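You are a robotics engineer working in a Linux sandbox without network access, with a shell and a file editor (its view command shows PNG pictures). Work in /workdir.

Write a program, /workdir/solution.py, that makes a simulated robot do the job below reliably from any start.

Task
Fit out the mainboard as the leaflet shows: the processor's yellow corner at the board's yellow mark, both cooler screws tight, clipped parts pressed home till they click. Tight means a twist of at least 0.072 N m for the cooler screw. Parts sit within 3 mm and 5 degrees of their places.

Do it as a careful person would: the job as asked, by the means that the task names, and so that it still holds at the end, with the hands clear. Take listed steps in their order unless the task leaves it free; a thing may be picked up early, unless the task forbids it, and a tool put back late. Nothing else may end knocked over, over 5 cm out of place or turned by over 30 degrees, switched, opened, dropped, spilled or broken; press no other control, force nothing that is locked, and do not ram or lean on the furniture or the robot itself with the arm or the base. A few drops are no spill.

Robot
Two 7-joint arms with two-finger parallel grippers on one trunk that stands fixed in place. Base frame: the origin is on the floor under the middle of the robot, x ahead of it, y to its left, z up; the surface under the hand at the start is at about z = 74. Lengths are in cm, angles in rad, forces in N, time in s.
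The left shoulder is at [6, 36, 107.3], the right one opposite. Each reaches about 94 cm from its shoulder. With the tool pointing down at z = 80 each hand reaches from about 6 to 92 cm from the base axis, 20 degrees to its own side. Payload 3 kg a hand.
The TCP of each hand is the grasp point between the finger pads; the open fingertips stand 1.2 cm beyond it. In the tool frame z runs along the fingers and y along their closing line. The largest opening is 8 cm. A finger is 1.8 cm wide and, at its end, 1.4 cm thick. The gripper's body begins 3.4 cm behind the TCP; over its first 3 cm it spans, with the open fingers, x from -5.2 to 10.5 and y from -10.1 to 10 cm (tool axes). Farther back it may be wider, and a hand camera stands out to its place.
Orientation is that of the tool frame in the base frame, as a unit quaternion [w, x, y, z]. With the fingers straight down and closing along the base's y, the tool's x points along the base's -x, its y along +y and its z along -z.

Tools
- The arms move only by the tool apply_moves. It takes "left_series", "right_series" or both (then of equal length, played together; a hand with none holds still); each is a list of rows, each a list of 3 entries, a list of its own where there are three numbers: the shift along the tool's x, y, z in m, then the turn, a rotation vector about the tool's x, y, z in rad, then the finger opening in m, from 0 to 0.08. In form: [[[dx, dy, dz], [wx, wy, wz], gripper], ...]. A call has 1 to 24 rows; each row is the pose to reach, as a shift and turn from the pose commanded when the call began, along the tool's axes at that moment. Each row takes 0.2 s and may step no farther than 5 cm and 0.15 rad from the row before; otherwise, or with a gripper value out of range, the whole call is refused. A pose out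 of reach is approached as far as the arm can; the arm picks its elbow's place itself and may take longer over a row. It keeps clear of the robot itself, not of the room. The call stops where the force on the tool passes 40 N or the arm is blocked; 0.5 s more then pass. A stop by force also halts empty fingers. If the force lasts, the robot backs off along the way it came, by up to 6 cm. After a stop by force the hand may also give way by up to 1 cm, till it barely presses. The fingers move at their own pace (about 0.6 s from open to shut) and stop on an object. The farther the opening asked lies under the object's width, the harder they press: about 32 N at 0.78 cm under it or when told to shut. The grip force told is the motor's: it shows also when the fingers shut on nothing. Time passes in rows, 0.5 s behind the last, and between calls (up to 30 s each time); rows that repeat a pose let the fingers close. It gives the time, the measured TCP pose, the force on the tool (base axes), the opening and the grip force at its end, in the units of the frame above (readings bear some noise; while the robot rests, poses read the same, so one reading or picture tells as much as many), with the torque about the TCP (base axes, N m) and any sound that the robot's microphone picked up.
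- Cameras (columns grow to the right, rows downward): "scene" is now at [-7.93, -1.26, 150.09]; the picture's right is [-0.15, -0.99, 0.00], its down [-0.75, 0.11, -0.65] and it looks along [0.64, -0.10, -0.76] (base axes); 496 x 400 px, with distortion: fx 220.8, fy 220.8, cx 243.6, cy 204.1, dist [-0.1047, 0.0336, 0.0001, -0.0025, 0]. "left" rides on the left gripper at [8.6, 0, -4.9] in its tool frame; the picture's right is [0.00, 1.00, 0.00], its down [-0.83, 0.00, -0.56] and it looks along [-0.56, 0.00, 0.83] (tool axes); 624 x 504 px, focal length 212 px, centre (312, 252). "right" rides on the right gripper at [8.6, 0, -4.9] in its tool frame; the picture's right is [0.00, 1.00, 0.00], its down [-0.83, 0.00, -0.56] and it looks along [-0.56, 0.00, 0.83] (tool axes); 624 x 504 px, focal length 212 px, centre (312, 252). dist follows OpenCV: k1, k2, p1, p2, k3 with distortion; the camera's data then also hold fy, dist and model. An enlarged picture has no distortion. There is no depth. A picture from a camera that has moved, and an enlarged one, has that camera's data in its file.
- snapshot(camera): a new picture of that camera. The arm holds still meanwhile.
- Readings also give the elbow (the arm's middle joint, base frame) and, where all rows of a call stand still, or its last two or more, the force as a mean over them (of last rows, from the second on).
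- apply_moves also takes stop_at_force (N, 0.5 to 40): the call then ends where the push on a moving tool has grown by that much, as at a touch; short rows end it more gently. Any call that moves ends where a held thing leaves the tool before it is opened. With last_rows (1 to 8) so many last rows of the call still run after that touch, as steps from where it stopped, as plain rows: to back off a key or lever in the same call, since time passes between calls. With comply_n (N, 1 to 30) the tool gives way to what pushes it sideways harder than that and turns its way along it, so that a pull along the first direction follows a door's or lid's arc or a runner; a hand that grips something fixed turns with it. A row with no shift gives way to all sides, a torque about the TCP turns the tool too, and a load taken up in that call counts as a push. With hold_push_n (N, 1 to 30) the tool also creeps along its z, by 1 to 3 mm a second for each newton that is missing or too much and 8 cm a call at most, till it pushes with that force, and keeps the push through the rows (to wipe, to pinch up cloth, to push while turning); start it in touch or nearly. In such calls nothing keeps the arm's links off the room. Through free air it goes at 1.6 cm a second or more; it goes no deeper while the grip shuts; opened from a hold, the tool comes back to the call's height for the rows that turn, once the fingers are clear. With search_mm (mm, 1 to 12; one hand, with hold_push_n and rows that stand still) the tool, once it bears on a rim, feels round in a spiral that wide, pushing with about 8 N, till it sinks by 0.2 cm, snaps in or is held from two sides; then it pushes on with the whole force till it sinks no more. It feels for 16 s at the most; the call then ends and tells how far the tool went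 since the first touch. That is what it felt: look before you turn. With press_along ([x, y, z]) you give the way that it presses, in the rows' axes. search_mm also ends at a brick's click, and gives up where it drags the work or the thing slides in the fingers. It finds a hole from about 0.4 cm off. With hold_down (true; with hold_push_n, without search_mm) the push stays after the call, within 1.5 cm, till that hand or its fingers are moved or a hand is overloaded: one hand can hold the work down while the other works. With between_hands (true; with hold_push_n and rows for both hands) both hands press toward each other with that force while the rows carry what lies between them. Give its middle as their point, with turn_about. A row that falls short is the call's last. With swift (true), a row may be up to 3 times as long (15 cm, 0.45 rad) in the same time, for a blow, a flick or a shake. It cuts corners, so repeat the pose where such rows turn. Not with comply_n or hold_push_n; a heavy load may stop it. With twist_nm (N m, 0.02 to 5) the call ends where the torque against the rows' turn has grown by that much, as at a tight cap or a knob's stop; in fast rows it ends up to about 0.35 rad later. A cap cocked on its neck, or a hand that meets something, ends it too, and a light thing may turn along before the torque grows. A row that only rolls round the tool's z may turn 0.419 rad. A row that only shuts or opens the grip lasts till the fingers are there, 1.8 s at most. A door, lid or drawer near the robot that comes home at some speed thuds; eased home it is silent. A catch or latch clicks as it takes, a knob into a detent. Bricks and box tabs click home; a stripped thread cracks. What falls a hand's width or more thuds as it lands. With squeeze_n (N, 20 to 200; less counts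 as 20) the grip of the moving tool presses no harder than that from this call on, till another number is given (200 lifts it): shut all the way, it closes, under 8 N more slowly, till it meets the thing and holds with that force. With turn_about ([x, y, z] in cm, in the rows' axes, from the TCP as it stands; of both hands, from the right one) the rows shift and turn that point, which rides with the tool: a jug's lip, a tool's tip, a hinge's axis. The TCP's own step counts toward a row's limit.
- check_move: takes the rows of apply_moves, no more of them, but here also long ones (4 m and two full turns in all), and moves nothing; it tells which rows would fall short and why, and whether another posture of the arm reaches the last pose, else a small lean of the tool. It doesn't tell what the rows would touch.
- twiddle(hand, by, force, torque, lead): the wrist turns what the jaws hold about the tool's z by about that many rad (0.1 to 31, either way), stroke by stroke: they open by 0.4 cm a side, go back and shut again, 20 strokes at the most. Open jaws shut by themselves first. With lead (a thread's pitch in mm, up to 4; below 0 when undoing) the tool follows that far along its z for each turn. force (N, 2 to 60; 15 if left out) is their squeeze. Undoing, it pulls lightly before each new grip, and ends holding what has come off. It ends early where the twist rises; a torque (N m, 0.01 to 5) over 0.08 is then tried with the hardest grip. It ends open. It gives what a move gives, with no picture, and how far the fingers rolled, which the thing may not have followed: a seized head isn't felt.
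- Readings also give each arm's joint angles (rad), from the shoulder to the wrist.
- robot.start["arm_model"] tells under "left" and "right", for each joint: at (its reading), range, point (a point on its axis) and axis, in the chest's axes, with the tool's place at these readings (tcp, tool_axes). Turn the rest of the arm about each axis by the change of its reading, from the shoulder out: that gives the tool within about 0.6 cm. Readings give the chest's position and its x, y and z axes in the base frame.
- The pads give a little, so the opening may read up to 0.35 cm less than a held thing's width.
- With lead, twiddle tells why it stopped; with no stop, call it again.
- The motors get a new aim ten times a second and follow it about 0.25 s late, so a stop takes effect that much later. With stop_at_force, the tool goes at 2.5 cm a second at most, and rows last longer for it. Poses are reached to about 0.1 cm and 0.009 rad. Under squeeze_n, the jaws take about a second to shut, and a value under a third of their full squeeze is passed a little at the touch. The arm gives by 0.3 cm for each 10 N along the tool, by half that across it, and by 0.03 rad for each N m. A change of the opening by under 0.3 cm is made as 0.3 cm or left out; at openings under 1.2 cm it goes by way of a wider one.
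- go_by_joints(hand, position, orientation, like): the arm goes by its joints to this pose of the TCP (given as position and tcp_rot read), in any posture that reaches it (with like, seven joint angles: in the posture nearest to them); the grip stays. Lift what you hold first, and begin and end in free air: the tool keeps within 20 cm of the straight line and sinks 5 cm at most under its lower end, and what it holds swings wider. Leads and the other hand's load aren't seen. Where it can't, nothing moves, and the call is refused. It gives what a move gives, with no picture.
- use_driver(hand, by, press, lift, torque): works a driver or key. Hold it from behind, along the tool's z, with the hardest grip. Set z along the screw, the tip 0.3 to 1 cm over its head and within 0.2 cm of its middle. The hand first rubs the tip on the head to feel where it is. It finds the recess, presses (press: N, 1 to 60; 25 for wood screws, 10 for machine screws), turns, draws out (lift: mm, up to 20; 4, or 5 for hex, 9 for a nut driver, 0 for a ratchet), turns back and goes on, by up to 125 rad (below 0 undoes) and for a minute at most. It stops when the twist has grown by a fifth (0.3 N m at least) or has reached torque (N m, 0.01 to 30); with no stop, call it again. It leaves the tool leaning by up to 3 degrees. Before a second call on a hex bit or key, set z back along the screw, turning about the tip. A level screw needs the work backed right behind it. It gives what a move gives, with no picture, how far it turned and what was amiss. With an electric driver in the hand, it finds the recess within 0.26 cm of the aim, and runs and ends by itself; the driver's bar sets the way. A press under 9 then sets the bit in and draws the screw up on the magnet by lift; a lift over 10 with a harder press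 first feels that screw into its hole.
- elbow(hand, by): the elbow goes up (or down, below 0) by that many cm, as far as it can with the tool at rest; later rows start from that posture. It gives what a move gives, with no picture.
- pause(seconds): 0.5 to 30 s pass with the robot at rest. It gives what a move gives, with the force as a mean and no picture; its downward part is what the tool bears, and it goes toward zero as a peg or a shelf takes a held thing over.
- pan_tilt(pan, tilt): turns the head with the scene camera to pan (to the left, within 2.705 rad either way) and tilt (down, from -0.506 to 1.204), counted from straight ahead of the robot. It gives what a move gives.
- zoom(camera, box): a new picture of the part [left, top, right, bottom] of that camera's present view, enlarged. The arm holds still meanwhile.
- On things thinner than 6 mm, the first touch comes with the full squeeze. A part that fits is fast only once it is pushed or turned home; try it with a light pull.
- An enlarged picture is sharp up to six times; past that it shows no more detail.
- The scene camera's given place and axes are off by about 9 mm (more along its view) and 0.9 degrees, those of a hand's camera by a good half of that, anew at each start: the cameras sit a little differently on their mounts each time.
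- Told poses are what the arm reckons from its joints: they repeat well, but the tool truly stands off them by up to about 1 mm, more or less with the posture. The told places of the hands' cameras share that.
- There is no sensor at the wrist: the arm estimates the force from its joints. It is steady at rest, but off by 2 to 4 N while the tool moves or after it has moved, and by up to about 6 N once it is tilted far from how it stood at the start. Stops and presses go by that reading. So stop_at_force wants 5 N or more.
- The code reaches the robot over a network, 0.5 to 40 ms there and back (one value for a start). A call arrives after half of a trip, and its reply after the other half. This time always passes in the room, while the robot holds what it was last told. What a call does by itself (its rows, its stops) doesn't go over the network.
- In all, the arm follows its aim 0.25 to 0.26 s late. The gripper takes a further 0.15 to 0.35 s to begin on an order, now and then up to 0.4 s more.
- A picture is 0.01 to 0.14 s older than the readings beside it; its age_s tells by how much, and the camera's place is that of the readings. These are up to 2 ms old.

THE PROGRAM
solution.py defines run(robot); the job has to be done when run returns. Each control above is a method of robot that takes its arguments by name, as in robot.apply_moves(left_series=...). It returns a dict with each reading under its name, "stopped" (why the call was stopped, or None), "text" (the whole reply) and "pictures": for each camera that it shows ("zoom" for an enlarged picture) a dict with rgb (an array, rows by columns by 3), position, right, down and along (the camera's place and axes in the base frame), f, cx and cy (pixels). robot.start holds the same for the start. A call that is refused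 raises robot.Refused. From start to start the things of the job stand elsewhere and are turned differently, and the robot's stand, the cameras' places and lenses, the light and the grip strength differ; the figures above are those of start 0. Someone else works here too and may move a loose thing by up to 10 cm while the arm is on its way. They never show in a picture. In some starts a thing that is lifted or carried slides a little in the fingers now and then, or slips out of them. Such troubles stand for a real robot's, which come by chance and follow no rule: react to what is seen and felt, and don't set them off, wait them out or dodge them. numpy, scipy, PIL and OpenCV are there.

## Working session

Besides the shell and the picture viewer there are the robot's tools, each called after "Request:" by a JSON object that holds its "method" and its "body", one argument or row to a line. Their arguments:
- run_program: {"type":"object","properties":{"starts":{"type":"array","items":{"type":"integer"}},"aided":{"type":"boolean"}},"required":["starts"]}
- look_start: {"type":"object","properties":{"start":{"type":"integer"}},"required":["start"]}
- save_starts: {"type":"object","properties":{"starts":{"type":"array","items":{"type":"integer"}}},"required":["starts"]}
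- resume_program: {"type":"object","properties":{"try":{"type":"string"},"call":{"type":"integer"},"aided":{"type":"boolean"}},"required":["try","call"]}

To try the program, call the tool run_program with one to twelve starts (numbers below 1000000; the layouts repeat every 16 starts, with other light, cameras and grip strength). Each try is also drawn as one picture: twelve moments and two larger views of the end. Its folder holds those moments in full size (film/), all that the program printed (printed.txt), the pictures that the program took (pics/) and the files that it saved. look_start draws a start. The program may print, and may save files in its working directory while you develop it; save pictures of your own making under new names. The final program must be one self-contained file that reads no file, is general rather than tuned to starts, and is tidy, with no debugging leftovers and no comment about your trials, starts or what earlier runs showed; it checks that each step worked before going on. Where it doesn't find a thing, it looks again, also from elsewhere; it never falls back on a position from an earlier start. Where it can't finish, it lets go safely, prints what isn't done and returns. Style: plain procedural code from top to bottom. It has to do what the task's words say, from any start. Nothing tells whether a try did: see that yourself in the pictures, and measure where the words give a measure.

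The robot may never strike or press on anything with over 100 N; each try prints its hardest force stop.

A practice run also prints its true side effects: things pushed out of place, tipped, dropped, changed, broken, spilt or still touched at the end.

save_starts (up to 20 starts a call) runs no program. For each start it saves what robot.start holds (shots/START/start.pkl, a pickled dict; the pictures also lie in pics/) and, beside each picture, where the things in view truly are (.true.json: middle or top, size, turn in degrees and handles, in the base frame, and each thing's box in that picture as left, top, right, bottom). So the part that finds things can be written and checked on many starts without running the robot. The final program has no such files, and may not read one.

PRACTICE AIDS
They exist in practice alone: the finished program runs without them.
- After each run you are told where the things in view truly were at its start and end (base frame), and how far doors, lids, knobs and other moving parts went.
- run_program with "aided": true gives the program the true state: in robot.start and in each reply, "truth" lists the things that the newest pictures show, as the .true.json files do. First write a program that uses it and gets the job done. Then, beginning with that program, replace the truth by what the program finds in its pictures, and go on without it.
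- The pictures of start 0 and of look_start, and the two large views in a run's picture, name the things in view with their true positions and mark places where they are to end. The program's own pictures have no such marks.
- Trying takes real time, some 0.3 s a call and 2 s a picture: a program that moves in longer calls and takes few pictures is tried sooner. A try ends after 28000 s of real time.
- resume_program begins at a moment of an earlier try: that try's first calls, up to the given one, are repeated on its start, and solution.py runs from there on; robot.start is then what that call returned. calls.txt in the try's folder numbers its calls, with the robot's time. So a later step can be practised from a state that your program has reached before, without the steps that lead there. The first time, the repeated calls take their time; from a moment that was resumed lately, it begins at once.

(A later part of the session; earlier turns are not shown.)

```bash
cd /workdir && cat src/a_base.py src/b_models.py src/c1_arm.py src/c2_clear.py
```

```text
"""Fits out the mainboard: processor, frame, heat sinks, cooler, screws, fan, memory and cards.

Lengths are in cm and poses are 4 x 4 matrices in the base frame. Every thing has a model made of
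coloured boxes, which is matched to the hand cameras' pictures and is used to keep the hands clear.
"""
from itertools import chain
from types import SimpleNamespace

import cv2
import numpy as np
from scipy.optimize import least_squares
from scipy.spatial import cKDTree
from scipy.spatial.transform import Rotation

HANDS = ("left", "right")
TABLE = 74.0
S = SimpleNamespace()  # all that is known about the robot and the things


class Trouble(Exception):
    """A step did not work."""


class NoWay(Trouble):
    """A hand cannot get somewhere."""


# ---------------------------------------------------------------- poses

def shift(x=0.0, y=0.0, z=0.0):
    pose = np.eye(4)
    pose[:3, 3] = x, y, z
    return pose


def spin(vector):
    pose = np.eye(4)
    pose[:3, :3] = cv2.Rodrigues(np.array(vector, float))[0]
    return pose


def turn(axis, degrees):
    return spin(np.eye(3)["xyz".index(axis)] * np.radians(degrees))


def flat(x, y, z, yaw):
    return shift(x, y, z) @ turn("z", yaw)


def nudge(six):
    """The pose of a shift and a rotation vector."""
    return shift(*six[:3]) @ spin(six[3:6])


def inverse(pose):
    return np.linalg.inv(pose)


def apply(pose, points):
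    return np.asarray(points, float) @ pose[:3, :3].T + pose[:3, 3]


def rotation_vector(pose):
    return Rotation.from_matrix(pose[..., :3, :3]).as_rotvec()


def six_of(pose):
    """The pose's shift and rotation vector."""
    return np.append(pose[:3, 3], rotation_vector(pose))


def apart(a, b):
    """The distance and the angle in degrees between two poses."""
    step = inverse(a) @ b
    return np.linalg.norm(step[:3, 3]), np.degrees(np.linalg.norm(rotation_vector(step)))


def heading(pose):
    return np.degrees(np.arctan2(pose[1, 0], pose[0, 0]))


def unit(vectors):
    return vectors / (np.linalg.norm(vectors, axis=-1, keepdims=True) + 1e-12)


def raised(pose, height):
    return shift(z=height) @ pose


DOWN = turn("y", 180)  # fingers down, camera on the robot's side
CORNERS = np.array([(x, y, z) for x in (-1, 1) for y in (-1, 1) for z in (-1, 1)])


# ---------------------------------------------------------------- the things

FIN = 0.06  # half the thickness of a cooling fin


def box(colour, x, y, z, corner=0.0):
    """An upright box with rounded corners; a single number stands for the range -x to x."""
    low, high = np.transpose([r if isinstance(r, tuple) else (-r, r) for r in (x, y, z)])
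    return [(colour, (low + high) / 2, (high - low) / 2, corner)]


def rod(colour, radius, bottom, top):
    return box(colour, radius, radius, (bottom, top), radius)


def spot(colour, radius, z):
    """A hole or a round patch in a top face."""
    return rod(colour, radius, z, z + 0.002)


def at(boxes, xs, ys):
    return [(colour, middle + [x, y, 0], half, corner) for x in np.atleast_1d(xs) for y in np.atleast_1d(ys)
            for colour, middle, half, corner in boxes]


def finned(colour, half_x, half_y, count, fins, top, holes):
    """A heat sink: a plate with two holes and a row of fins that run along y."""
    return (box(colour, half_x, half_y, (0, 0.3), 0.2) + at(spot(None, 0.18, 0.3), *holes)
            + at(box(colour, FIN, fins[1], (0.3, top)), np.linspace(-1, 1, count) * (fins[0] - FIN), 0))


def slot(x, y, half_x, half_y):
    return at(box("white", half_x, half_y, (0, 0.7)), x, y)


SHAPES = {
    "board": (
        box("dark", 12.6, 11.1, (-1.6, -1.1)) + box("dark", 11.5, 10, (-0.16, 0))
        + at(box("dark", 2.27, 2.27, (0, 0.3)) + box("gold", 1.7, 1.7, (0.3, 0.302)), -1.4, 4)
        + slot((6.6, 9), 2.8, 0.36, 6.925) + slot(-3.2, -4.4, 4.525, 0.36) + slot(-6.35, -8.8, 1.375, 0.36)
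        + at(box(None, 0.7, 0.85, (0, 1.4)), -10.9, (7.6, 2.8, -1.8))
        + at(box(None, 0.7, 0.85, (0, 2.5)), -10.9, (5.2, 0.4))
        + at(box("dark", 0.48, 2.6, (0, 1.25)), 10.8, 2.4) + at(box("dark", 1.3, 0.3, (0, 0.65)), 2, -9.3)
        + at(rod(None, 0.3, 0, 0.7), -6.9, (7.5, 6.6, 2.1, 1.2)) + at(rod(None, 0.3, 0, 0.7), (3.2, 4.1), 8.8)
        + at(rod(None, 0.3, 0, 0.7), (-2, -1.1, -0.2), -9.3) + at(rod(None, 0.92, 0, 0.35), 2.8, -7.6)
        + at(rod(None, 0.5, 0, 0.96), (-6.1, 3.3), 4)
        + at(rod(None, 0.15, 0, 1.9), 2.3, 5.2) + at(rod(None, 0.15, 0, 1.9), -5.1, 2.8)
        + at(rod(None, 0.15, 0, 0.85), -8.6, (1.7, 7.1)) + at(rod(None, 0.15, 0, 0.85), (-4.2, 1.4), 8.8)
        + at(rod(None, 0.15, 0, 0.85), (-7, -0.2), -1.4) + at(rod(None, 0.15, 0, 0.85), (6.3, 9.7), -6.8)),
    "processor": box("green", 1.875, 1.875, (0, 0.12)) + box(None, 1.575, 1.575, (0.12, 0.44)),
    "frame": (at(box("red", 2.89, 0.262, (0, 0.7)), 0, (-2.628, 2.628))
              + at(box("red", 0.262, 2.89, (0, 0.7)), (-2.628, 2.628), 0)),
    "low sink": finned("green", 3.3, 0.8, 14, (2.4, 0.8), 1.5, ((-2.8, 2.8), 0)),
    "tall sink": finned("blue", 1.1, 3.2, 6, (1.1, 2.3), 2.2, (0, (-2.7, 2.7))),
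    "drive sink": finned("gold", 3.9, 1.1, 17, (3, 1.1), 1.0, ((-3.4, 3.4), 0)),
    "chipset sink": finned("purple", 2.2, 1.8, 7, (1.3, 1.8), 1.2, ((-1.7, 1.7), 0)),
    "cooler": (
        box(None, 1.7, 1.7, (0, 0.28)) + box("grey", 5.4, 1.7, (0.28, 0.58), 0.2)
        + box("grey", 2.9, 2.9, (0.58, 0.93))
        + at(box("busy", FIN, 2.9, (0.93, 3)), np.linspace(-2.84, 2.84, 19), 0)
        + at(rod(None, 0.15, 3, 3.6), (-2.5, 2.5), (-2.5, 2.5)) + at(spot(None, 0.27, 0.58), (-4.7, 4.7), 0)
        + at(spot(None, 0.18, 0.58), 3.7, 1.2) + at(spot(None, 0.18, 0.58), -3.7, -1.2)),
    "fan": (box(None, 3, 3, (0, 1.5), 0.3) + box("white", 3, 3, (1.5, 1.502), 0.3) + spot("brown", 2.82, 1.502)
            + spot(None, 1.05, 1.504) + at(spot(None, 0.18, 1.502), (-2.5, 2.5), (-2.5, 2.5))),
    "screw": rod("busy", 0.16, 0, 0.1) + rod("busy", 0.225, 0.1, 1) + rod("busy", 0.45, 1, 1.33)
             + rod("busy", 0.36, 1.33, 1.4),
    "memory": (box("gold", 0.07, 6.665, (0, 0.55)) + box("teal", 0.33, 6.55, (0.55, 3.33))
               + box(None, 0.29, (-5.85, 4.5), (3.33, 3.42)) + box("orange", 0.35, (4.5, 6.5), (2, 3.5))),
    "network card": (
        box("gold", 1.11, 0.08, (0, 0.56)) + box("green", (-2.54, 4.5), 0.08, (0.56, 5))
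        + box(None, (-2.66, -2.54), (-1.3, 0.1), (0.46, 6)) + box("dark", (0.5, 3.07), (-0.68, -0.08), (1.6, 4.2))
        + box(None, (-2.45, -0.64), (-0.68, -0.08), (2.35, 3.97))),
    "video card": (
        box("gold", 4.26, 0.08, (0, 0.54)) + box("dark", (-5.71, 9.29), 0.08, (0.54, 6.33))
        + box("red", (-5.45, 9), (-1.93, -0.08), (0.82, 6.1))
        + box(None, (-5.83, -5.71), (-2.05, 0.08), (0.2, 6.75))),
    "rest": box("orange", 2.8, 2.8, (0, 0.4)) + box(None, 1.3, 1.3, (0.4, 1.5)),
    "block": box("orange", 4, 1.8, (0, 1.4), 0.2) + at(spot(None, 0.245, 1.4), (-1.8, 1.8), 0),
    "holder": (
        box("white", 8.77, 11.75, (0, 0.58))
        + at(box("white", 0.6, 0.23, (0.58, 2.8)), (-4, 4), (6.35, 9))
        + at(box("white", 0.5, 0.9, (0.58, 1.4)), (-4, 4), 7.5)
        + at(box("white", 0.6, 0.23, (0.58, 2.8)), (-2.4, 2), (-0.35, 1.05))
        + at(box("white", 0.65, 0.23, (0.58, 2.2)), (-5.4, 3.4), (-11.02, -9.78, -6.62, -5.38))),
    "leaflet": box("paper", (0, 0.3), 21, (0, 30)),
    "stand": (box("wood", 9.5, 3.5, (0, 6.9), 0.4) + at(spot(None, 0.45, 6.9), 4.2, 0)
              + at(rod("blue", 1.35, 9.5, 19.4), -4.2, 0)),
    "driver": (rod(None, 0.08, 0, 0.7) + rod(None, 0.3, 0.7, 9.3) + rod("dark", 1.4, 9.3, 11.5)
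               + box("red", 0.4, (-3.05, 0), (9.8, 10.55)) + box("orange", 2.1, 2.1, (11.5, 21.7), 0.6)
               + at(box("dark", 0.015, 1.28, (12.57, 18.97)), (-2.1, 2.1), 0)),
}

# The gold dots that are printed on the board, in tenths of a mm.
DOTS = np.array([pair.split(",") + [0] for pair in """
@DOTS@
    """.split()], float) / 100


def within(points, boxes):
    """Which points lie in one of the boxes."""
    _, middles, halves, corners = map(np.array, zip(*boxes))
    beyond = np.abs(points[:, None] - middles) - halves
    sideways = np.linalg.norm(np.maximum(beyond[..., :2] + corners[:, None], 0), axis=-1)
    return ((sideways <= corners) & (beyond[..., 2] < 0)).any(1)


def spaced(half, step):
    count = max(1, round(2 * half / step))
    return ((np.arange(count) + 0.5) / count * 2 - 1) * half


def samples_of(middle, half, corner, step):
    """Points on a box's edges, as (point, normal, other normal, rounded), and on its faces, with normals."""
    rim, edges, faces, up = [], [], [], np.eye(3)[2]
    for quarter in range(4):
        sign = np.array([(1, 1), (-1, 1), (-1, -1), (1, -1)][quarter] + (0,))
        out, onward = turn("z", 90 * quarter)[:3, :2].T
        straight = half @ np.abs(onward) - corner
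        rim += [(out * half + onward * s, out) for s in spaced(straight, step) if straight > 1e-6]
        pivot = sign * (half - corner)
        if corner:
            normals = [out * np.cos(a) + onward * np.sin(a) for a in np.linspace(0, np.pi / 2, 7)]
            rim += [(pivot + corner * unit(a + b), unit(a + b)) for a, b in zip(normals, normals[1:])]
            uprights = [(pivot + corner * unit(a + b), a, b, True) for a, b in zip(normals, normals[1:])]
        else:
            uprights = [(pivot, out, onward, False)]
        edges += [(p + z * up, a, b, rounded) for p, a, b, rounded in uprights
                  for z in spaced(half[2], step) if half[2] > 0.07]
    for side in (up, -up) if half[2] > 0.01 else (up,):
        edges += [(p + side * half, side, normal, False) for p, normal in rim]
        faces += [(np.array([x, y, side[2] * half[2]]), side) for x in spaced(half[0], step)
                  for y in spaced(half[1], step)
                  if np.hypot(*np.maximum(np.abs([x, y]) - half[:2] + corner, 0)) <= corner]
    faces += [(p + z * up, normal) for p, normal in rim for z in spaced(half[2], step) if half[2] > 0.01]
    return [(middle + p, *rest) for p, *rest in edges], [(middle + p, normal) for p, normal in faces]


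def build_model(boxes):
    """The outer edges, coloured faces and solid boxes of a shape."""
    solids = [b for b in boxes if b[2][2] > 0.01]
    low = np.min([middle - half for _, middle, half, _ in solids], 0)
    high = np.max([middle + half for _, middle, half, _ in solids], 0)
    radius = np.linalg.norm(high - low) / 2
    edges, faces, random = [], [], np.random.default_rng(0)
    outer_fin = max(middle[0] * (abs(half[0] - FIN) < 1e-6) for _, middle, half, _ in boxes)
    for colour, middle, half, corner in boxes:
        on_edges, on_faces = samples_of(middle, half, corner, max(0.06, radius / 30))
        inner_fin = abs(half[0] - FIN) < 1e-6 and abs(middle[0]) < outer_fin - 0.01  # easily taken for the next one
        edges += [(*edge, half[2] > 0.01) for edge in on_edges if not inner_fin or random.random() < 0.15]
        faces += [(p, normal, COLOURS.index(colour)) for p, normal in on_faces if colour]
    point, one, other, rounded, solid = map(np.array, zip(*edges))
    buried = within(point + 0.01 * unit(one + other), solids)
    for a, b in ((one, other), (other, one)):
        buried |= within(point + 0.01 * (a - b), solids) & solid & ~rounded
    model = SimpleNamespace(middle=(low + high) / 2, half=(high - low) / 2, radius=radius)
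    model.edge, model.one, model.other, model.rounded = (a[~buried] for a in (point, one, other, rounded))
    model.tangent = unit(np.cross(model.one, model.other))
    point, normal, colour = map(np.array, zip(*faces))
    bare = ~within(point + 0.001 * normal, boxes)
    model.face, model.normal, model.colour = point[bare], normal[bare], colour[bare]
    model.boxes = (np.array([shift(*b[1]) for b in solids]), np.array([b[2] for b in solids]))
    model.cores = (model.boxes[0], np.array([b[2] - 0.3 * b[3] * np.array([1, 1, 0]) for b in solids]))
    add_sketch(model)
    return model


def add_sketch(model):
    """Adds a few of the model's points, and from which of the SIGHTS each one can be seen."""
    random = np.random.default_rng(0)
    edges = random.permutation(len(model.edge))[:1500]
    faces = random.permutation(len(model.face))[:1000]
    eyes = model.middle + SIGHTS * (15 + 2 * model.radius)
    edges_seen = np.array([visible_edges(model, eye, model.cores, edges) for eye in eyes])
    faces_seen = np.array([visible_faces(model, eye, model.cores, faces) for eye in eyes])
    model.sketch = [(edges[np.argsort(~e, kind="stable")[:min(e.sum(), 160)]],
                     faces[np.argsort(~f, kind="stable")[:min(f.sum(), 100)]])
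                    for e, f in zip(edges_seen, faces_seen)]


def covered(points, eye, boxes):
    """Which points are hidden from the eye by one of the boxes, given as poses and half sizes."""
    poses, halves = boxes
    hidden = np.zeros(len(points), bool)
    for pose, half in zip(poses, halves):
        start = (points - pose[:3, 3]) @ pose[:3, :3]
        way = (eye - pose[:3, 3]) @ pose[:3, :3] - start + 1e-9
        a, b = (-half - start) / way, (half - start) / way
        enter, leave = np.minimum(a, b).max(1), np.maximum(a, b).min(1)
        hidden |= (enter < leave) & (leave > 0) & (enter < 1)
    return hidden


def visible_edges(model, eye, boxes, chosen=slice(None)):
    point, one, other = model.edge[chosen], model.one[chosen], model.other[chosen]
    a, b = ((eye - point) * one).sum(1) > 0, ((eye - point) * other).sum(1) > 0
    seen = np.where(model.rounded[chosen], a != b, a | b)
    seen[seen] = ~covered((point + 0.015 * (one + other))[seen], eye, boxes)
    return seen


def visible_faces(model, eye, boxes, chosen=slice(None)):
    point, normal = model.face[chosen], model.normal[chosen]
    facing = (unit(eye - point) * normal).sum(1)
    seen = facing > np.random.default_rng(0).random(len(point))  # slanted faces count less
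    seen[seen] = ~covered((point + 0.01 * normal)[seen], eye, boxes)
    return seen


def sphere_points(count):
    z = spaced(1, 2 / count)
    angle = np.arange(count) * np.pi * (3 - np.sqrt(5))
    return np.column_stack([np.sqrt(1 - z * z) * np.cos(angle), np.sqrt(1 - z * z) * np.sin(angle), z])


SIGHTS = sphere_points(120)
HUES = dict(red=2, orange=20, brown=25, wood=35, gold=43, green=128, teal=173, blue=-137, purple=-94)
COLOURS = list(HUES) + ["dark", "white", "paper", "grey", "busy"]


def model_of(name):
    kind = name.rstrip(" 12")
    if kind not in S.models:
        S.models[kind] = build_model(SHAPES[kind])
    return S.models[kind]

# ---------------------------------------------------------------- the arms

def forward(hand, angles):
    """For rows of joint angles: the tool's poses, and a point on each joint's axis, and the axes."""
    arm = S.arms[hand]
    poses, points, axes = np.tile(S.chest, (len(angles), 1, 1)), [], []
    for point, axis, angle in zip(np.array(arm["point"]), unit(np.array(arm["axis"])), (angles - arm["at"]).T):
        points.append(poses[:, :3, :3] @ point + poses[:, :3, 3])
        axes.append(poses[:, :3, :3] @ axis)
        joint = np.tile(np.eye(4), (len(angles), 1, 1))
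        joint[:, :3, :3] = Rotation.from_rotvec(angle[:, None] * axis).as_matrix()
        joint[:, :3, 3] = point - joint[:, :3, :3] @ point
        poses = poses @ joint
    end = shift(*arm["tcp"])
    end[:3, :3] = Rotation.from_matrix(np.transpose(arm["tool_axes"])).as_matrix()
    return poses @ end, np.stack(points, 1), np.stack(axes, 1)


def jacobian(poses, points, axes):
    return np.concatenate([np.cross(axes, poses[:, None, :3, 3] - points) / 50, axes], 2).transpose(0, 2, 1)


def side_of(hand):
    return 1 if hand == "left" else -1


def other_hand(hand):
    return HANDS[hand == "left"]


def shoulder(hand):
    return apply(S.chest, S.arms[hand]["point"][0])


def outward(hand, point):
    """The direction from the shoulder to the point, in degrees."""
    x, y = (np.asarray(point)[..., :2] - shoulder(hand)[:2]).T
    return np.degrees(np.arctan2(y, x))


def yaw_of(poses):
    """The tool's turn about its own z, apart from its lean; 0 with the camera on the robot's side."""
    turned = poses[..., :3, :3] @ DOWN[:3, :3]
    return np.degrees(np.arctan2(turned[..., 1, 0] - turned[..., 0, 1], turned[..., 0, 0] + turned[..., 1, 1]))


def postures(hand, goals):
    """Joint angles with the elbow up for each goal, and how far they are from their limits (below 0: too far)."""
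    goals = np.asarray(goals)
    low, high = np.transpose(S.arms[hand]["range"])
    low[3] = 0.45  # the arm is fully stretched here
    bearing = np.radians(outward(hand, goals[:, :3, 3] - 20 * goals[:, :3, 2]))
    angles = np.tile([0, 0.5, 0, 1.8, 0, 0.9, 0.0], (len(goals), 1))
    angles[:, 0] = -side_of(hand) * bearing
    angles[:, 6] = side_of(hand) * (np.radians(yaw_of(goals)) - bearing)
    for _ in range(30):
        poses, points, axes = forward(hand, angles)
        miss = np.hstack([(goals - poses)[:, :3, 3] / 50, rotation_vector(goals @ inverse(poses))])
        slopes = np.delete(jacobian(poses, points, axes), 2, 2)
        step = np.linalg.solve(slopes.transpose(0, 2, 1) @ slopes + 2e-4 * np.eye(6),
                               slopes.transpose(0, 2, 1) @ miss[..., None])[..., 0]
        angles += np.insert(step * (0.4 / np.maximum(np.abs(step).max(1), 0.4))[:, None], 2, 0, 1)
        angles[:, :6] = angles[:, :6].clip(low[:6], high[:6])
    centre = (low[6] + high[6]) / 2
    angles[:, 6] = (angles[:, 6] - centre + np.pi) % (2 * np.pi) + centre - np.pi
    room = np.minimum(angles - low, high - angles).min(1)
    room = np.minimum(room, np.maximum(angles[:, 5] - 0.02, 0.05))  # the wrist is awkward when it is straight
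    return angles, np.minimum(room, 1) - 30 * np.maximum(np.linalg.norm(miss, axis=1) - 0.001, 0) - 0.01

# ---------------------------------------------------------------- keeping clear

def hand_boxes(opening):
    """The fingers, the gripper and its camera in the tool's frame, as poses and half sizes."""
    parts = []
    for side in (-1, 1):
        for half, thick, z in ((0.9, 1.45, (-0.6, 1.2)), (1.05, 2.0, (-1.4, -0.6)), (1.05, 2.7, (-3.4, -1.4))):
            parts += at(box(None, half, thick / 2, z), 0, side * (opening + thick) / 2)
    parts += (box(None, 3.15, 10.15, (-10.5, -3.4)) + box(None, (-5.3, -3), 1.8, (-10, -4.2))
              + box(None, (6.5, 10.6), 1.6, (-9, -3.4)) + box(None, (3, 6.5), 1.8, (-10.5, -6))
              + box(None, 5, 5, (-21, -10.5)))
    return np.array([shift(*part[1]) for part in parts]), np.array([part[2] for part in parts])


def boxes_of(name):
    return placed(model_of(name).boxes, S.things[name])


def obstacles(*left_out):
    held = [load[0] for load in S.held.values() if load]
    return joined(placed(hand_boxes(8), shift(z=-100)),
                  *[boxes_of(name) for name in S.things if name not in left_out and name not in held])


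def gaps(poses, own, others, floor=TABLE):
    """For each pose, the least gap of the boxes that it carries to the others and the table, up to 3 cm."""
    if len(poses) > 500:
        return np.concatenate([gaps(half, own, others, floor) for half in np.array_split(poses, 2)])
    moved = np.asarray(poses)[:, None] @ own[0]
    reach = (np.abs(moved[..., :3, :3]) @ own[1][..., None])[..., 0]
    least = np.minimum((moved[..., 2, 3] - reach[..., 2]).min(1) - floor, 3)
    other_reach = (np.abs(others[0][:, :3, :3]) @ others[1][..., None])[..., 0]
    near = np.ones(moved.shape[:2] + (len(other_reach),), bool)
    for k in range(3):
        near &= np.abs(moved[..., k, 3, None] - others[0][:, k, 3]) < reach[..., k, None] + other_reach[:, k] + 3
    pairs = np.argwhere(near)
    for first in range(0, len(pairs), 20000):
        pose, mine, other = pairs[first:first + 20000].T
        a, b = moved[pose, mine, :3, :3].transpose(0, 2, 1), others[0][other, :3, :3].transpose(0, 2, 1)
        axes = unit(np.concatenate([a, b, np.cross(a[:, :, None], b[:, None]).reshape(-1, 9, 3)], 1))
        apart_ = np.abs(axes @ (moved[pose, mine, :3, 3] - others[0][other, :3, 3])[..., None])
        apart_ -= np.abs(axes @ a.transpose(0, 2, 1)) @ own[1][mine, :, None]
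        apart_ -= np.abs(axes @ b.transpose(0, 2, 1)) @ others[1][other, :, None]
        apart_[np.linalg.norm(axes, axis=2) < 0.5] = -np.inf
        np.minimum.at(least, pose, apart_.max((1, 2)))
    return least


def arm_gaps(hand, angles):
    """The least gap of the wrist and the forearm to the things."""
    points = forward(hand, angles)[1]
    cube = (np.eye(4)[None], np.full((1, 3), 6.5))
    places = [shift(*(p[5] + share * (p[3] - p[5]))) for p in points for share in (0, 0.3, 0.6)]
    return gaps(places, cube, obstacles()).reshape(-1, 3).min(1)


def carried(hand):
    """The boxes of the hand and of what it holds, in the tool's frame."""
    boxes = hand_boxes(S.opening[hand] if not S.held[hand] else width(hand))
    if S.held[hand]:
        model, grip = model_of(S.held[hand][0]), S.held[hand][1]
        outline = model.boxes if len(model.boxes[0]) < 8 else (shift(*model.middle)[None], model.half[None])
        boxes = joined(boxes, placed(outline, grip))
    return boxes
```

```bash
cd /workdir && cat src/c_move.py src/e_look.py
```

```text
# ---------------------------------------------------------------- moving

def call(name, **arguments):
    try:
        reply = getattr(S.robot, name)(**arguments)
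    except S.robot.Refused as refusal:
        S.aim = {hand: tool(hand) for hand in HANDS}
        raise NoWay(f"{name} was refused: {refusal}") from refusal
    S.calls += 1  #dbg
    if "left_position" in reply:
        S.reading, S.resting = reply, name == "pause"
    S.sounds += " ".join(line for line in reply["text"].splitlines() if line.startswith("heard"))
    if "heard" in reply["text"] or reply["stopped"]:  #dbg
        print("   ", name, brief(reply, arguments))  #dbg
    return reply


def rest():
    """Lets the arms come to rest."""
    if not S.resting:
        call("pause", seconds=0.5)


def tool(hand):
    w, x, y, z = S.reading[hand + "_tcp_rot"]
    pose = shift(*S.reading[hand + "_position"])
    pose[:3, :3] = Rotation.from_quat([x, y, z, w]).as_matrix()
    return pose


def joints(hand):
    return np.array(S.reading[hand + "_joint angles"], float)


def width(hand):
    return S.reading[hand + "_grip_width"]


def rows(hand, poses):
    """The rows for these poses. Tiny turns are left out, as every turn ends with an error of its own."""
    steps = inverse(S.aim[hand]) @ np.array(poses)
    turns = rotation_vector(steps)
    turns *= np.linalg.norm(turns, axis=1).max() > 0.004
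    S.aim[hand] = S.aim[hand] @ nudge(np.append(steps[-1, :3, 3], turns[-1]))
    return [[(step[:3, 3] / 100).tolist(), vector.tolist(), S.opening[hand] / 100]
            for step, vector in zip(steps, turns)]


def review_aim(hand, trust):
    """Draws the reckoning of the commanded pose toward the measured one."""
    distance, angle = apart(S.aim[hand], tool(hand))
    shares = np.repeat([1 if distance > 0.15 else 1 - trust, 1 if angle > 0.9 else 0.25], 3)
    S.aim[hand] = S.aim[hand] @ nudge(shares * six_of(inverse(S.aim[hand]) @ tool(hand)))


def line(start, goal, step=4.0, angle=7.5):
    """The poses on the straight way from start to goal, without the first."""
    distance, degrees = apart(start, goal)
    count = max(1, int(np.ceil(max(distance / step, degrees / angle))))
    vector = rotation_vector(inverse(start) @ goal)
    way = goal[:3, 3] - start[:3, 3]
    return [shift(*way * k / count) @ start @ spin(vector * k / count) for k in range(1, count + 1)]


def follow(hand, poses, **options):
    """Moves through the poses and gives the last reply; ends early at a stop."""
    for first in range(0, len(poses), 24):
        reply = call("apply_moves", **{hand + "_series": rows(hand, poses[first:first + 24])}, **options)
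        short = apart(tool(hand), S.aim[hand])[0] > 1.5
        review_aim(hand, 0 if reply["stopped"] or "hold_push_n" in options else 0.65)
        if reply["stopped"] or short:
            break
    check_holds()
    return reply


def check_holds():
    """Raises Trouble if a hand has lost what it held; that is then to be looked for under the fingers."""
    for hand in [hand for hand in HANDS if S.held[hand]]:
        if "left the tool" in (S.reading["stopped"] or "") or S.reading[hand + "_gripper_force"] < 8:
            call("pause", seconds=1.0)
        if width(hand) < 0.08:
            (name, grip), S.held[hand] = S.held[hand], None
            S.lost[name] = tool(hand) @ grip
            S.things.pop(name, None)
            move(hand, tool(hand) @ shift(z=-4), 1, stop_at_force=10)
            raise Trouble(f"the {name} has slipped out of the fingers")


def move(hand, goal, step=4.0, **options):
    return follow(hand, line(S.aim[hand], goal, step), **options)


def stay(hand, count=1, **options):
    return follow(hand, [S.aim[hand]] * count, **options)


def sweep(start, goal, extra, step=4.0, angle=7.0):
    """The poses on a straight way on which yaw and lean change evenly, with extra degrees of yaw."""
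    yaws = np.array([yaw_of(start), yaw_of(goal)])
    leans = [rotation_vector(pose @ inverse(turn("z", yaw) @ DOWN)) for pose, yaw in zip((start, goal), yaws)]
    change = (yaws[1] - yaws[0] + 180) % 360 - 180 + extra
    way = goal[:3, 3] - start[:3, 3]
    turning = abs(change) + np.degrees(np.linalg.norm(leans[1] - leans[0]))
    count = max(1, int(np.ceil(max(np.linalg.norm(way) / step, turning / angle))))
    return [shift(*(start[:3, 3] + k * way)) @ spin(leans[0] + k * (leans[1] - leans[0]))
            @ turn("z", yaws[0] + k * change) @ DOWN for k in np.arange(1, count + 1) / count]


def lifted(hand, pose, height, upright):
    """The pose at this height, drawn in toward the shoulder if it is far out; if upright, with less lean."""
    way = pose[:3, 3] - 20 * pose[:3, 2] - shoulder(hand)
    back = min(max(np.hypot(*way[:2]) - 70, 0), 0.7 * (height - pose[2, 3]))
    lean = rotation_vector(pose @ inverse(turn("z", yaw_of(pose)) @ DOWN))
    lean *= upright * min((height - pose[2, 3]) / 10, 1)
    return shift(*-back * unit(way[:2]), height - pose[2, 3]) @ pose @ spin(-lean @ pose[:3, :3])


def plain_ways(hand, start, goal):
    """Ways that rise from the start, cross over and sink to the goal, the lowest first; then the straight ones."""
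    base = max(start[2, 3], goal[2, 3])
    leaning = max(start[2, 2], goal[2, 2]) > -0.94
    for height in [base + rise for rise in (0, 3, 7, 12, 19, 28) if base + rise < 116]:
        for upright in (False, True)[:1 + leaning]:
            first, last = lifted(hand, start, height, upright), lifted(hand, goal, height, upright)
            for extra in (0, 360, -360):
                way = (sweep(start, first, 0, 3) if height > start[2, 3] else []) + sweep(first, last, extra)
                yield way + (sweep(last, goal, 0, 2.5) if height > goal[2, 3] else [])
    for extra in (0, 360, -360):
        yield sweep(start, goal, extra)


def detours(hand, start, goal):
    """Ways by random places near both ends, between which the joints turn evenly; the shortest first."""
    stops, random = [], np.random.default_rng(0)
    for wide in np.linspace(2, 15, 250):
        ends = [raised(end, random.choice([0, 3, 7])) @ shift(z=-random.choice([0, 0, 5])) for end in (start, goal)]
        stops += [ends[0]] + [shift(*random.normal(size=2) * wide, abs(random.normal()) * wide)
                              @ lifted(hand, end, end[2, 3] + random.uniform(0, 10), random.random() < 0.7)
                              for end in ends] + [ends[1]]
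    angles, room = (values.reshape(250, 4, -1) for values in postures(hand, stops))
    turning = np.abs(np.diff(angles, axis=1)).sum(2)
    for k in np.argsort(turning.sum(1)):
        if room[k].min() > -0.02 and room[k, 1:3].min() > 0.1:
            steps = np.vstack([np.linspace(*angles[k, leg:leg + 2], 2 + int(turning[k, leg] / 0.15))[1:]
                               for leg in range(3)])
            poses = [start, stops[4 * k], *forward(hand, steps[:-1])[0], stops[4 * k + 3], goal]
            yield [pose for a, b in zip(poses, poses[1:]) for pose in line(a, b)]


def route(hand, start, goal, others):
    """A way to the goal that the arm can go and that keeps clear; None if there is none."""
    own = carried(hand)
    ends = gaps([start, goal], own, others)
    for way in chain(plain_ways(hand, start, goal), detours(hand, start, goal)):
        fine = np.array([p for a, b in zip([start] + way, way) for p in line(a, b, 1.5, 4)])
        leeway = [end + 0.3 * np.linalg.norm(fine[:, :2, 3] - pose[:2, 3], axis=1) - 0.15
                  for end, pose in zip(ends, (start, goal))]
        if (gaps(fine, own, others) < np.minimum(np.min(leeway, 0), 1.5)).any():
            continue
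        angles, room = postures(hand, [start] + way)
        angles[0, 6] = joints(hand)[6] if abs(angles[0, 6] - joints(hand)[6]) > 3 else angles[0, 6]
        if (room[2:] > -0.02).all() and np.abs(np.diff(angles[:, 6])).max() < 2.5 \
                and (arm_gaps(hand, angles) > 0).all():
            return way
    return None


def all_but(hand):
    """The boxes of all that this hand could run into."""
    other = other_hand(hand)
    return joined(obstacles(), placed(carried(other), tool(other)))


def unwind(hand):
    """Brings the arm back to its elbow-up posture, with the tool where it is."""
    (best,), (room,) = postures(hand, [tool(hand)])
    now, aim = joints(hand), S.aim[hand]
    best[6] += 2 * np.pi * np.round((now[6] - best[6]) / (2 * np.pi))
    if np.abs(best - now).max() < 0.45 or room < -0.1:
        return
    way = forward(hand, np.linspace(now, best, 15))[0]
    if min(best[1], now[1]) > 0.3:
        call("elbow", hand=hand, by=30)
    elif gaps(way, carried(hand), all_but(hand)).min() > 1.5:
        x, y, z, w = Rotation.from_matrix(aim[:3, :3]).as_quat()
        try:
            call("go_by_joints", hand=hand, position=aim[:3, 3].tolist(), orientation=[w, x, y, z], like=best.tolist())
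        except NoWay:
            return
    print("unwind", hand, now.round(2), best.round(2), joints(hand).round(2), six(inverse(aim) @ tool(hand)))  #dbg
    review_aim(hand, 0)


def travel(hand, goal, alone=True):
    """Takes the hand to the goal round all that is in the way; alone, the other hand is parked first."""
    if alone:
        park(other_hand(hand))
    for _ in range(3):
        way = route(hand, S.aim[hand], goal, all_but(hand))
        if way is None:
            S.noway = hand, goal, joints(hand), {h: width(h) for h in HANDS}  #dbg
            checkpoint("noway")  #dbg
            raise NoWay(f"the {hand} hand has no clear way")
        for piece in np.array_split(way, -(-len(way) // 14)):
            unwind(hand)
            if "force" in (follow(hand, piece)["stopped"] or ""):
                S.doubt = True
                raise Trouble(f"the {hand} hand has met something")
            if apart(tool(hand), piece[-1])[0] > 1.5:
                break
        distance, angle = apart(tool(hand), goal)
        if distance < 0.5 and angle < 1.5:
            return
        print("TRAVEL short", distance, angle, S.reading["stopped"], joints(hand))  #dbg
    raise NoWay(f"the {hand} hand does not get there")


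def settle(hand, goal, tolerance=0.05):
    """Moves to a goal nearby and corrects what is left; the height matters less."""
    for _ in range(4):
        miss = (tool(hand) - goal)[:3, 3] * [1, 1, 0.6]
        if np.linalg.norm(miss) < tolerance and apart(tool(hand), goal)[1] < 9 * tolerance:
            break
        if move(hand, goal, 2.0)["stopped"]:
            break
        rest()


def set_fingers(hand, opening, **options):
    S.opening[hand] = float(np.clip(opening, 0, 8))
    return stay(hand, **options)


def park(hand):
    goal = shift(48, 52 * side_of(hand), 106) @ DOWN
    if apart(tool(hand), goal)[0] > 3:
        travel(hand, goal, alone=False)

# ---------------------------------------------------------------- looking

def photograph(hand, target, half):
    """An enlarged picture that shows half cm all round the target."""
    rest()
    plain = S.plain[hand]
    size = np.array(plain.rgb.shape[1::-1])
    local = apply(inverse(tool(hand) @ S.mount[hand]), target)
    span = size * np.clip(half * plain.f * np.linalg.norm(local) / max(local[2], 1) ** 2 / size[1], 1 / 14, 0.499)
    middle = np.clip(pixels(plain, local), span, size - span)
    reply = call("zoom", camera=hand, box=np.round(np.append(middle - span, middle + span)).astype(int).tolist())
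    return as_view(hand, reply["pictures"]["zoom"])


def view_pose(hand, target, distance, yaw, lean, ahead):
    """The tool's pose whose camera sees the target from this distance, ahead degrees off the tool's z."""
    rotation = turn("z", yaw) @ turn("y", -lean) @ DOWN
    eye = target - distance * apply(rotation @ turn("y", -ahead), [0, 0, 1])
    return shift(*(eye - apply(rotation, S.mount[hand][:3, 3]))) @ rotation


def view_poses(hand, target, distance, around, lean, name):
    """Poses in reach that see the target, turned by about around degrees from the usual one; the best first.

    If a thing is named, those are preferred from which no other thing hides it.
    """
    options = [(abs(more) / 40 + abs(leaning - lean) / 20 + abs(ahead - 18) / 18 + 4 * (farther - 1),
                view_pose(hand, target, distance * farther, outward(hand, target) + around + more, leaning, ahead))
               for more in (0, -25, 25, -50, 50, -80, 80) for leaning in {lean, -20, 0, 15, 30}
               for ahead in (4, 18, 32) for farther in (1, 1.3, 1.7)]
    costs, poses = map(np.array, zip(*options))
    if name:
        points = target + CORNERS * [0.3, 0.3, 0.1] + [0, 0, 0.2]
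        eyes = np.repeat((poses @ S.mount[hand])[:, :3, 3], 8, 0)
        costs += 5 * covered(np.tile(points, (len(poses), 1)), eyes, obstacles(name)).reshape(-1, 8).mean(1)
    poses = poses[np.argsort(costs, kind="stable")]
    angles, room = postures(hand, poses)
    return poses[(room > 0.15) & (gaps(poses, carried(hand), obstacles()) > 2) & (arm_gaps(hand, angles) > 1)]


def look_at(target, distance, half, around=0, lean=0, hands=HANDS, name=None):
    """Looks at the target with the nearest hand that is free and gets there."""
    for hand in sorted(hands, key=lambda hand: np.linalg.norm(shoulder(hand) - target)):
        for pose in [] if S.held[hand] else view_poses(hand, target, distance, around * side_of(hand), lean, name)[:4]:
            try:
                travel(hand, pose)
                return photograph(hand, target, half)
            except NoWay:
                continue
    raise NoWay("no camera can be brought near")


def start_up(robot):
    S.robot, S.reading, S.models, S.things = robot, robot.start, {}, {}
    S.sounds, S.seats, S.lost, S.tight, S.tried, S.doubt = "", {}, {}, [], [], False
    S.random, S.in_stand, S.before = np.random.default_rng(0), IN_STAND, []
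    S.arms, S.chest = robot.start["arm_model"], shift(*robot.start["chest position"])
    S.chest[:3, :3] = np.transpose(robot.start["chest axes"])
    S.opening, S.held = dict.fromkeys(HANDS, 8.0), dict.fromkeys(HANDS)
    S.aim, S.resting, S.mount = {hand: tool(hand) for hand in HANDS}, True, {}
    S.balance = {hand: np.ones(3, np.float32) for hand in HANDS}
    S.plain = {hand: as_view(hand, robot.start["pictures"][hand]) for hand in HANDS}
    for hand in HANDS:
        picture = robot.start["pictures"][hand]
        told = shift(*picture["position"])
        told[:3, :3] = Rotation.from_matrix(np.transpose([picture[k] for k in ("right", "down", "along")])).as_matrix()
        S.mount[hand] = inverse(tool(hand)) @ told
```

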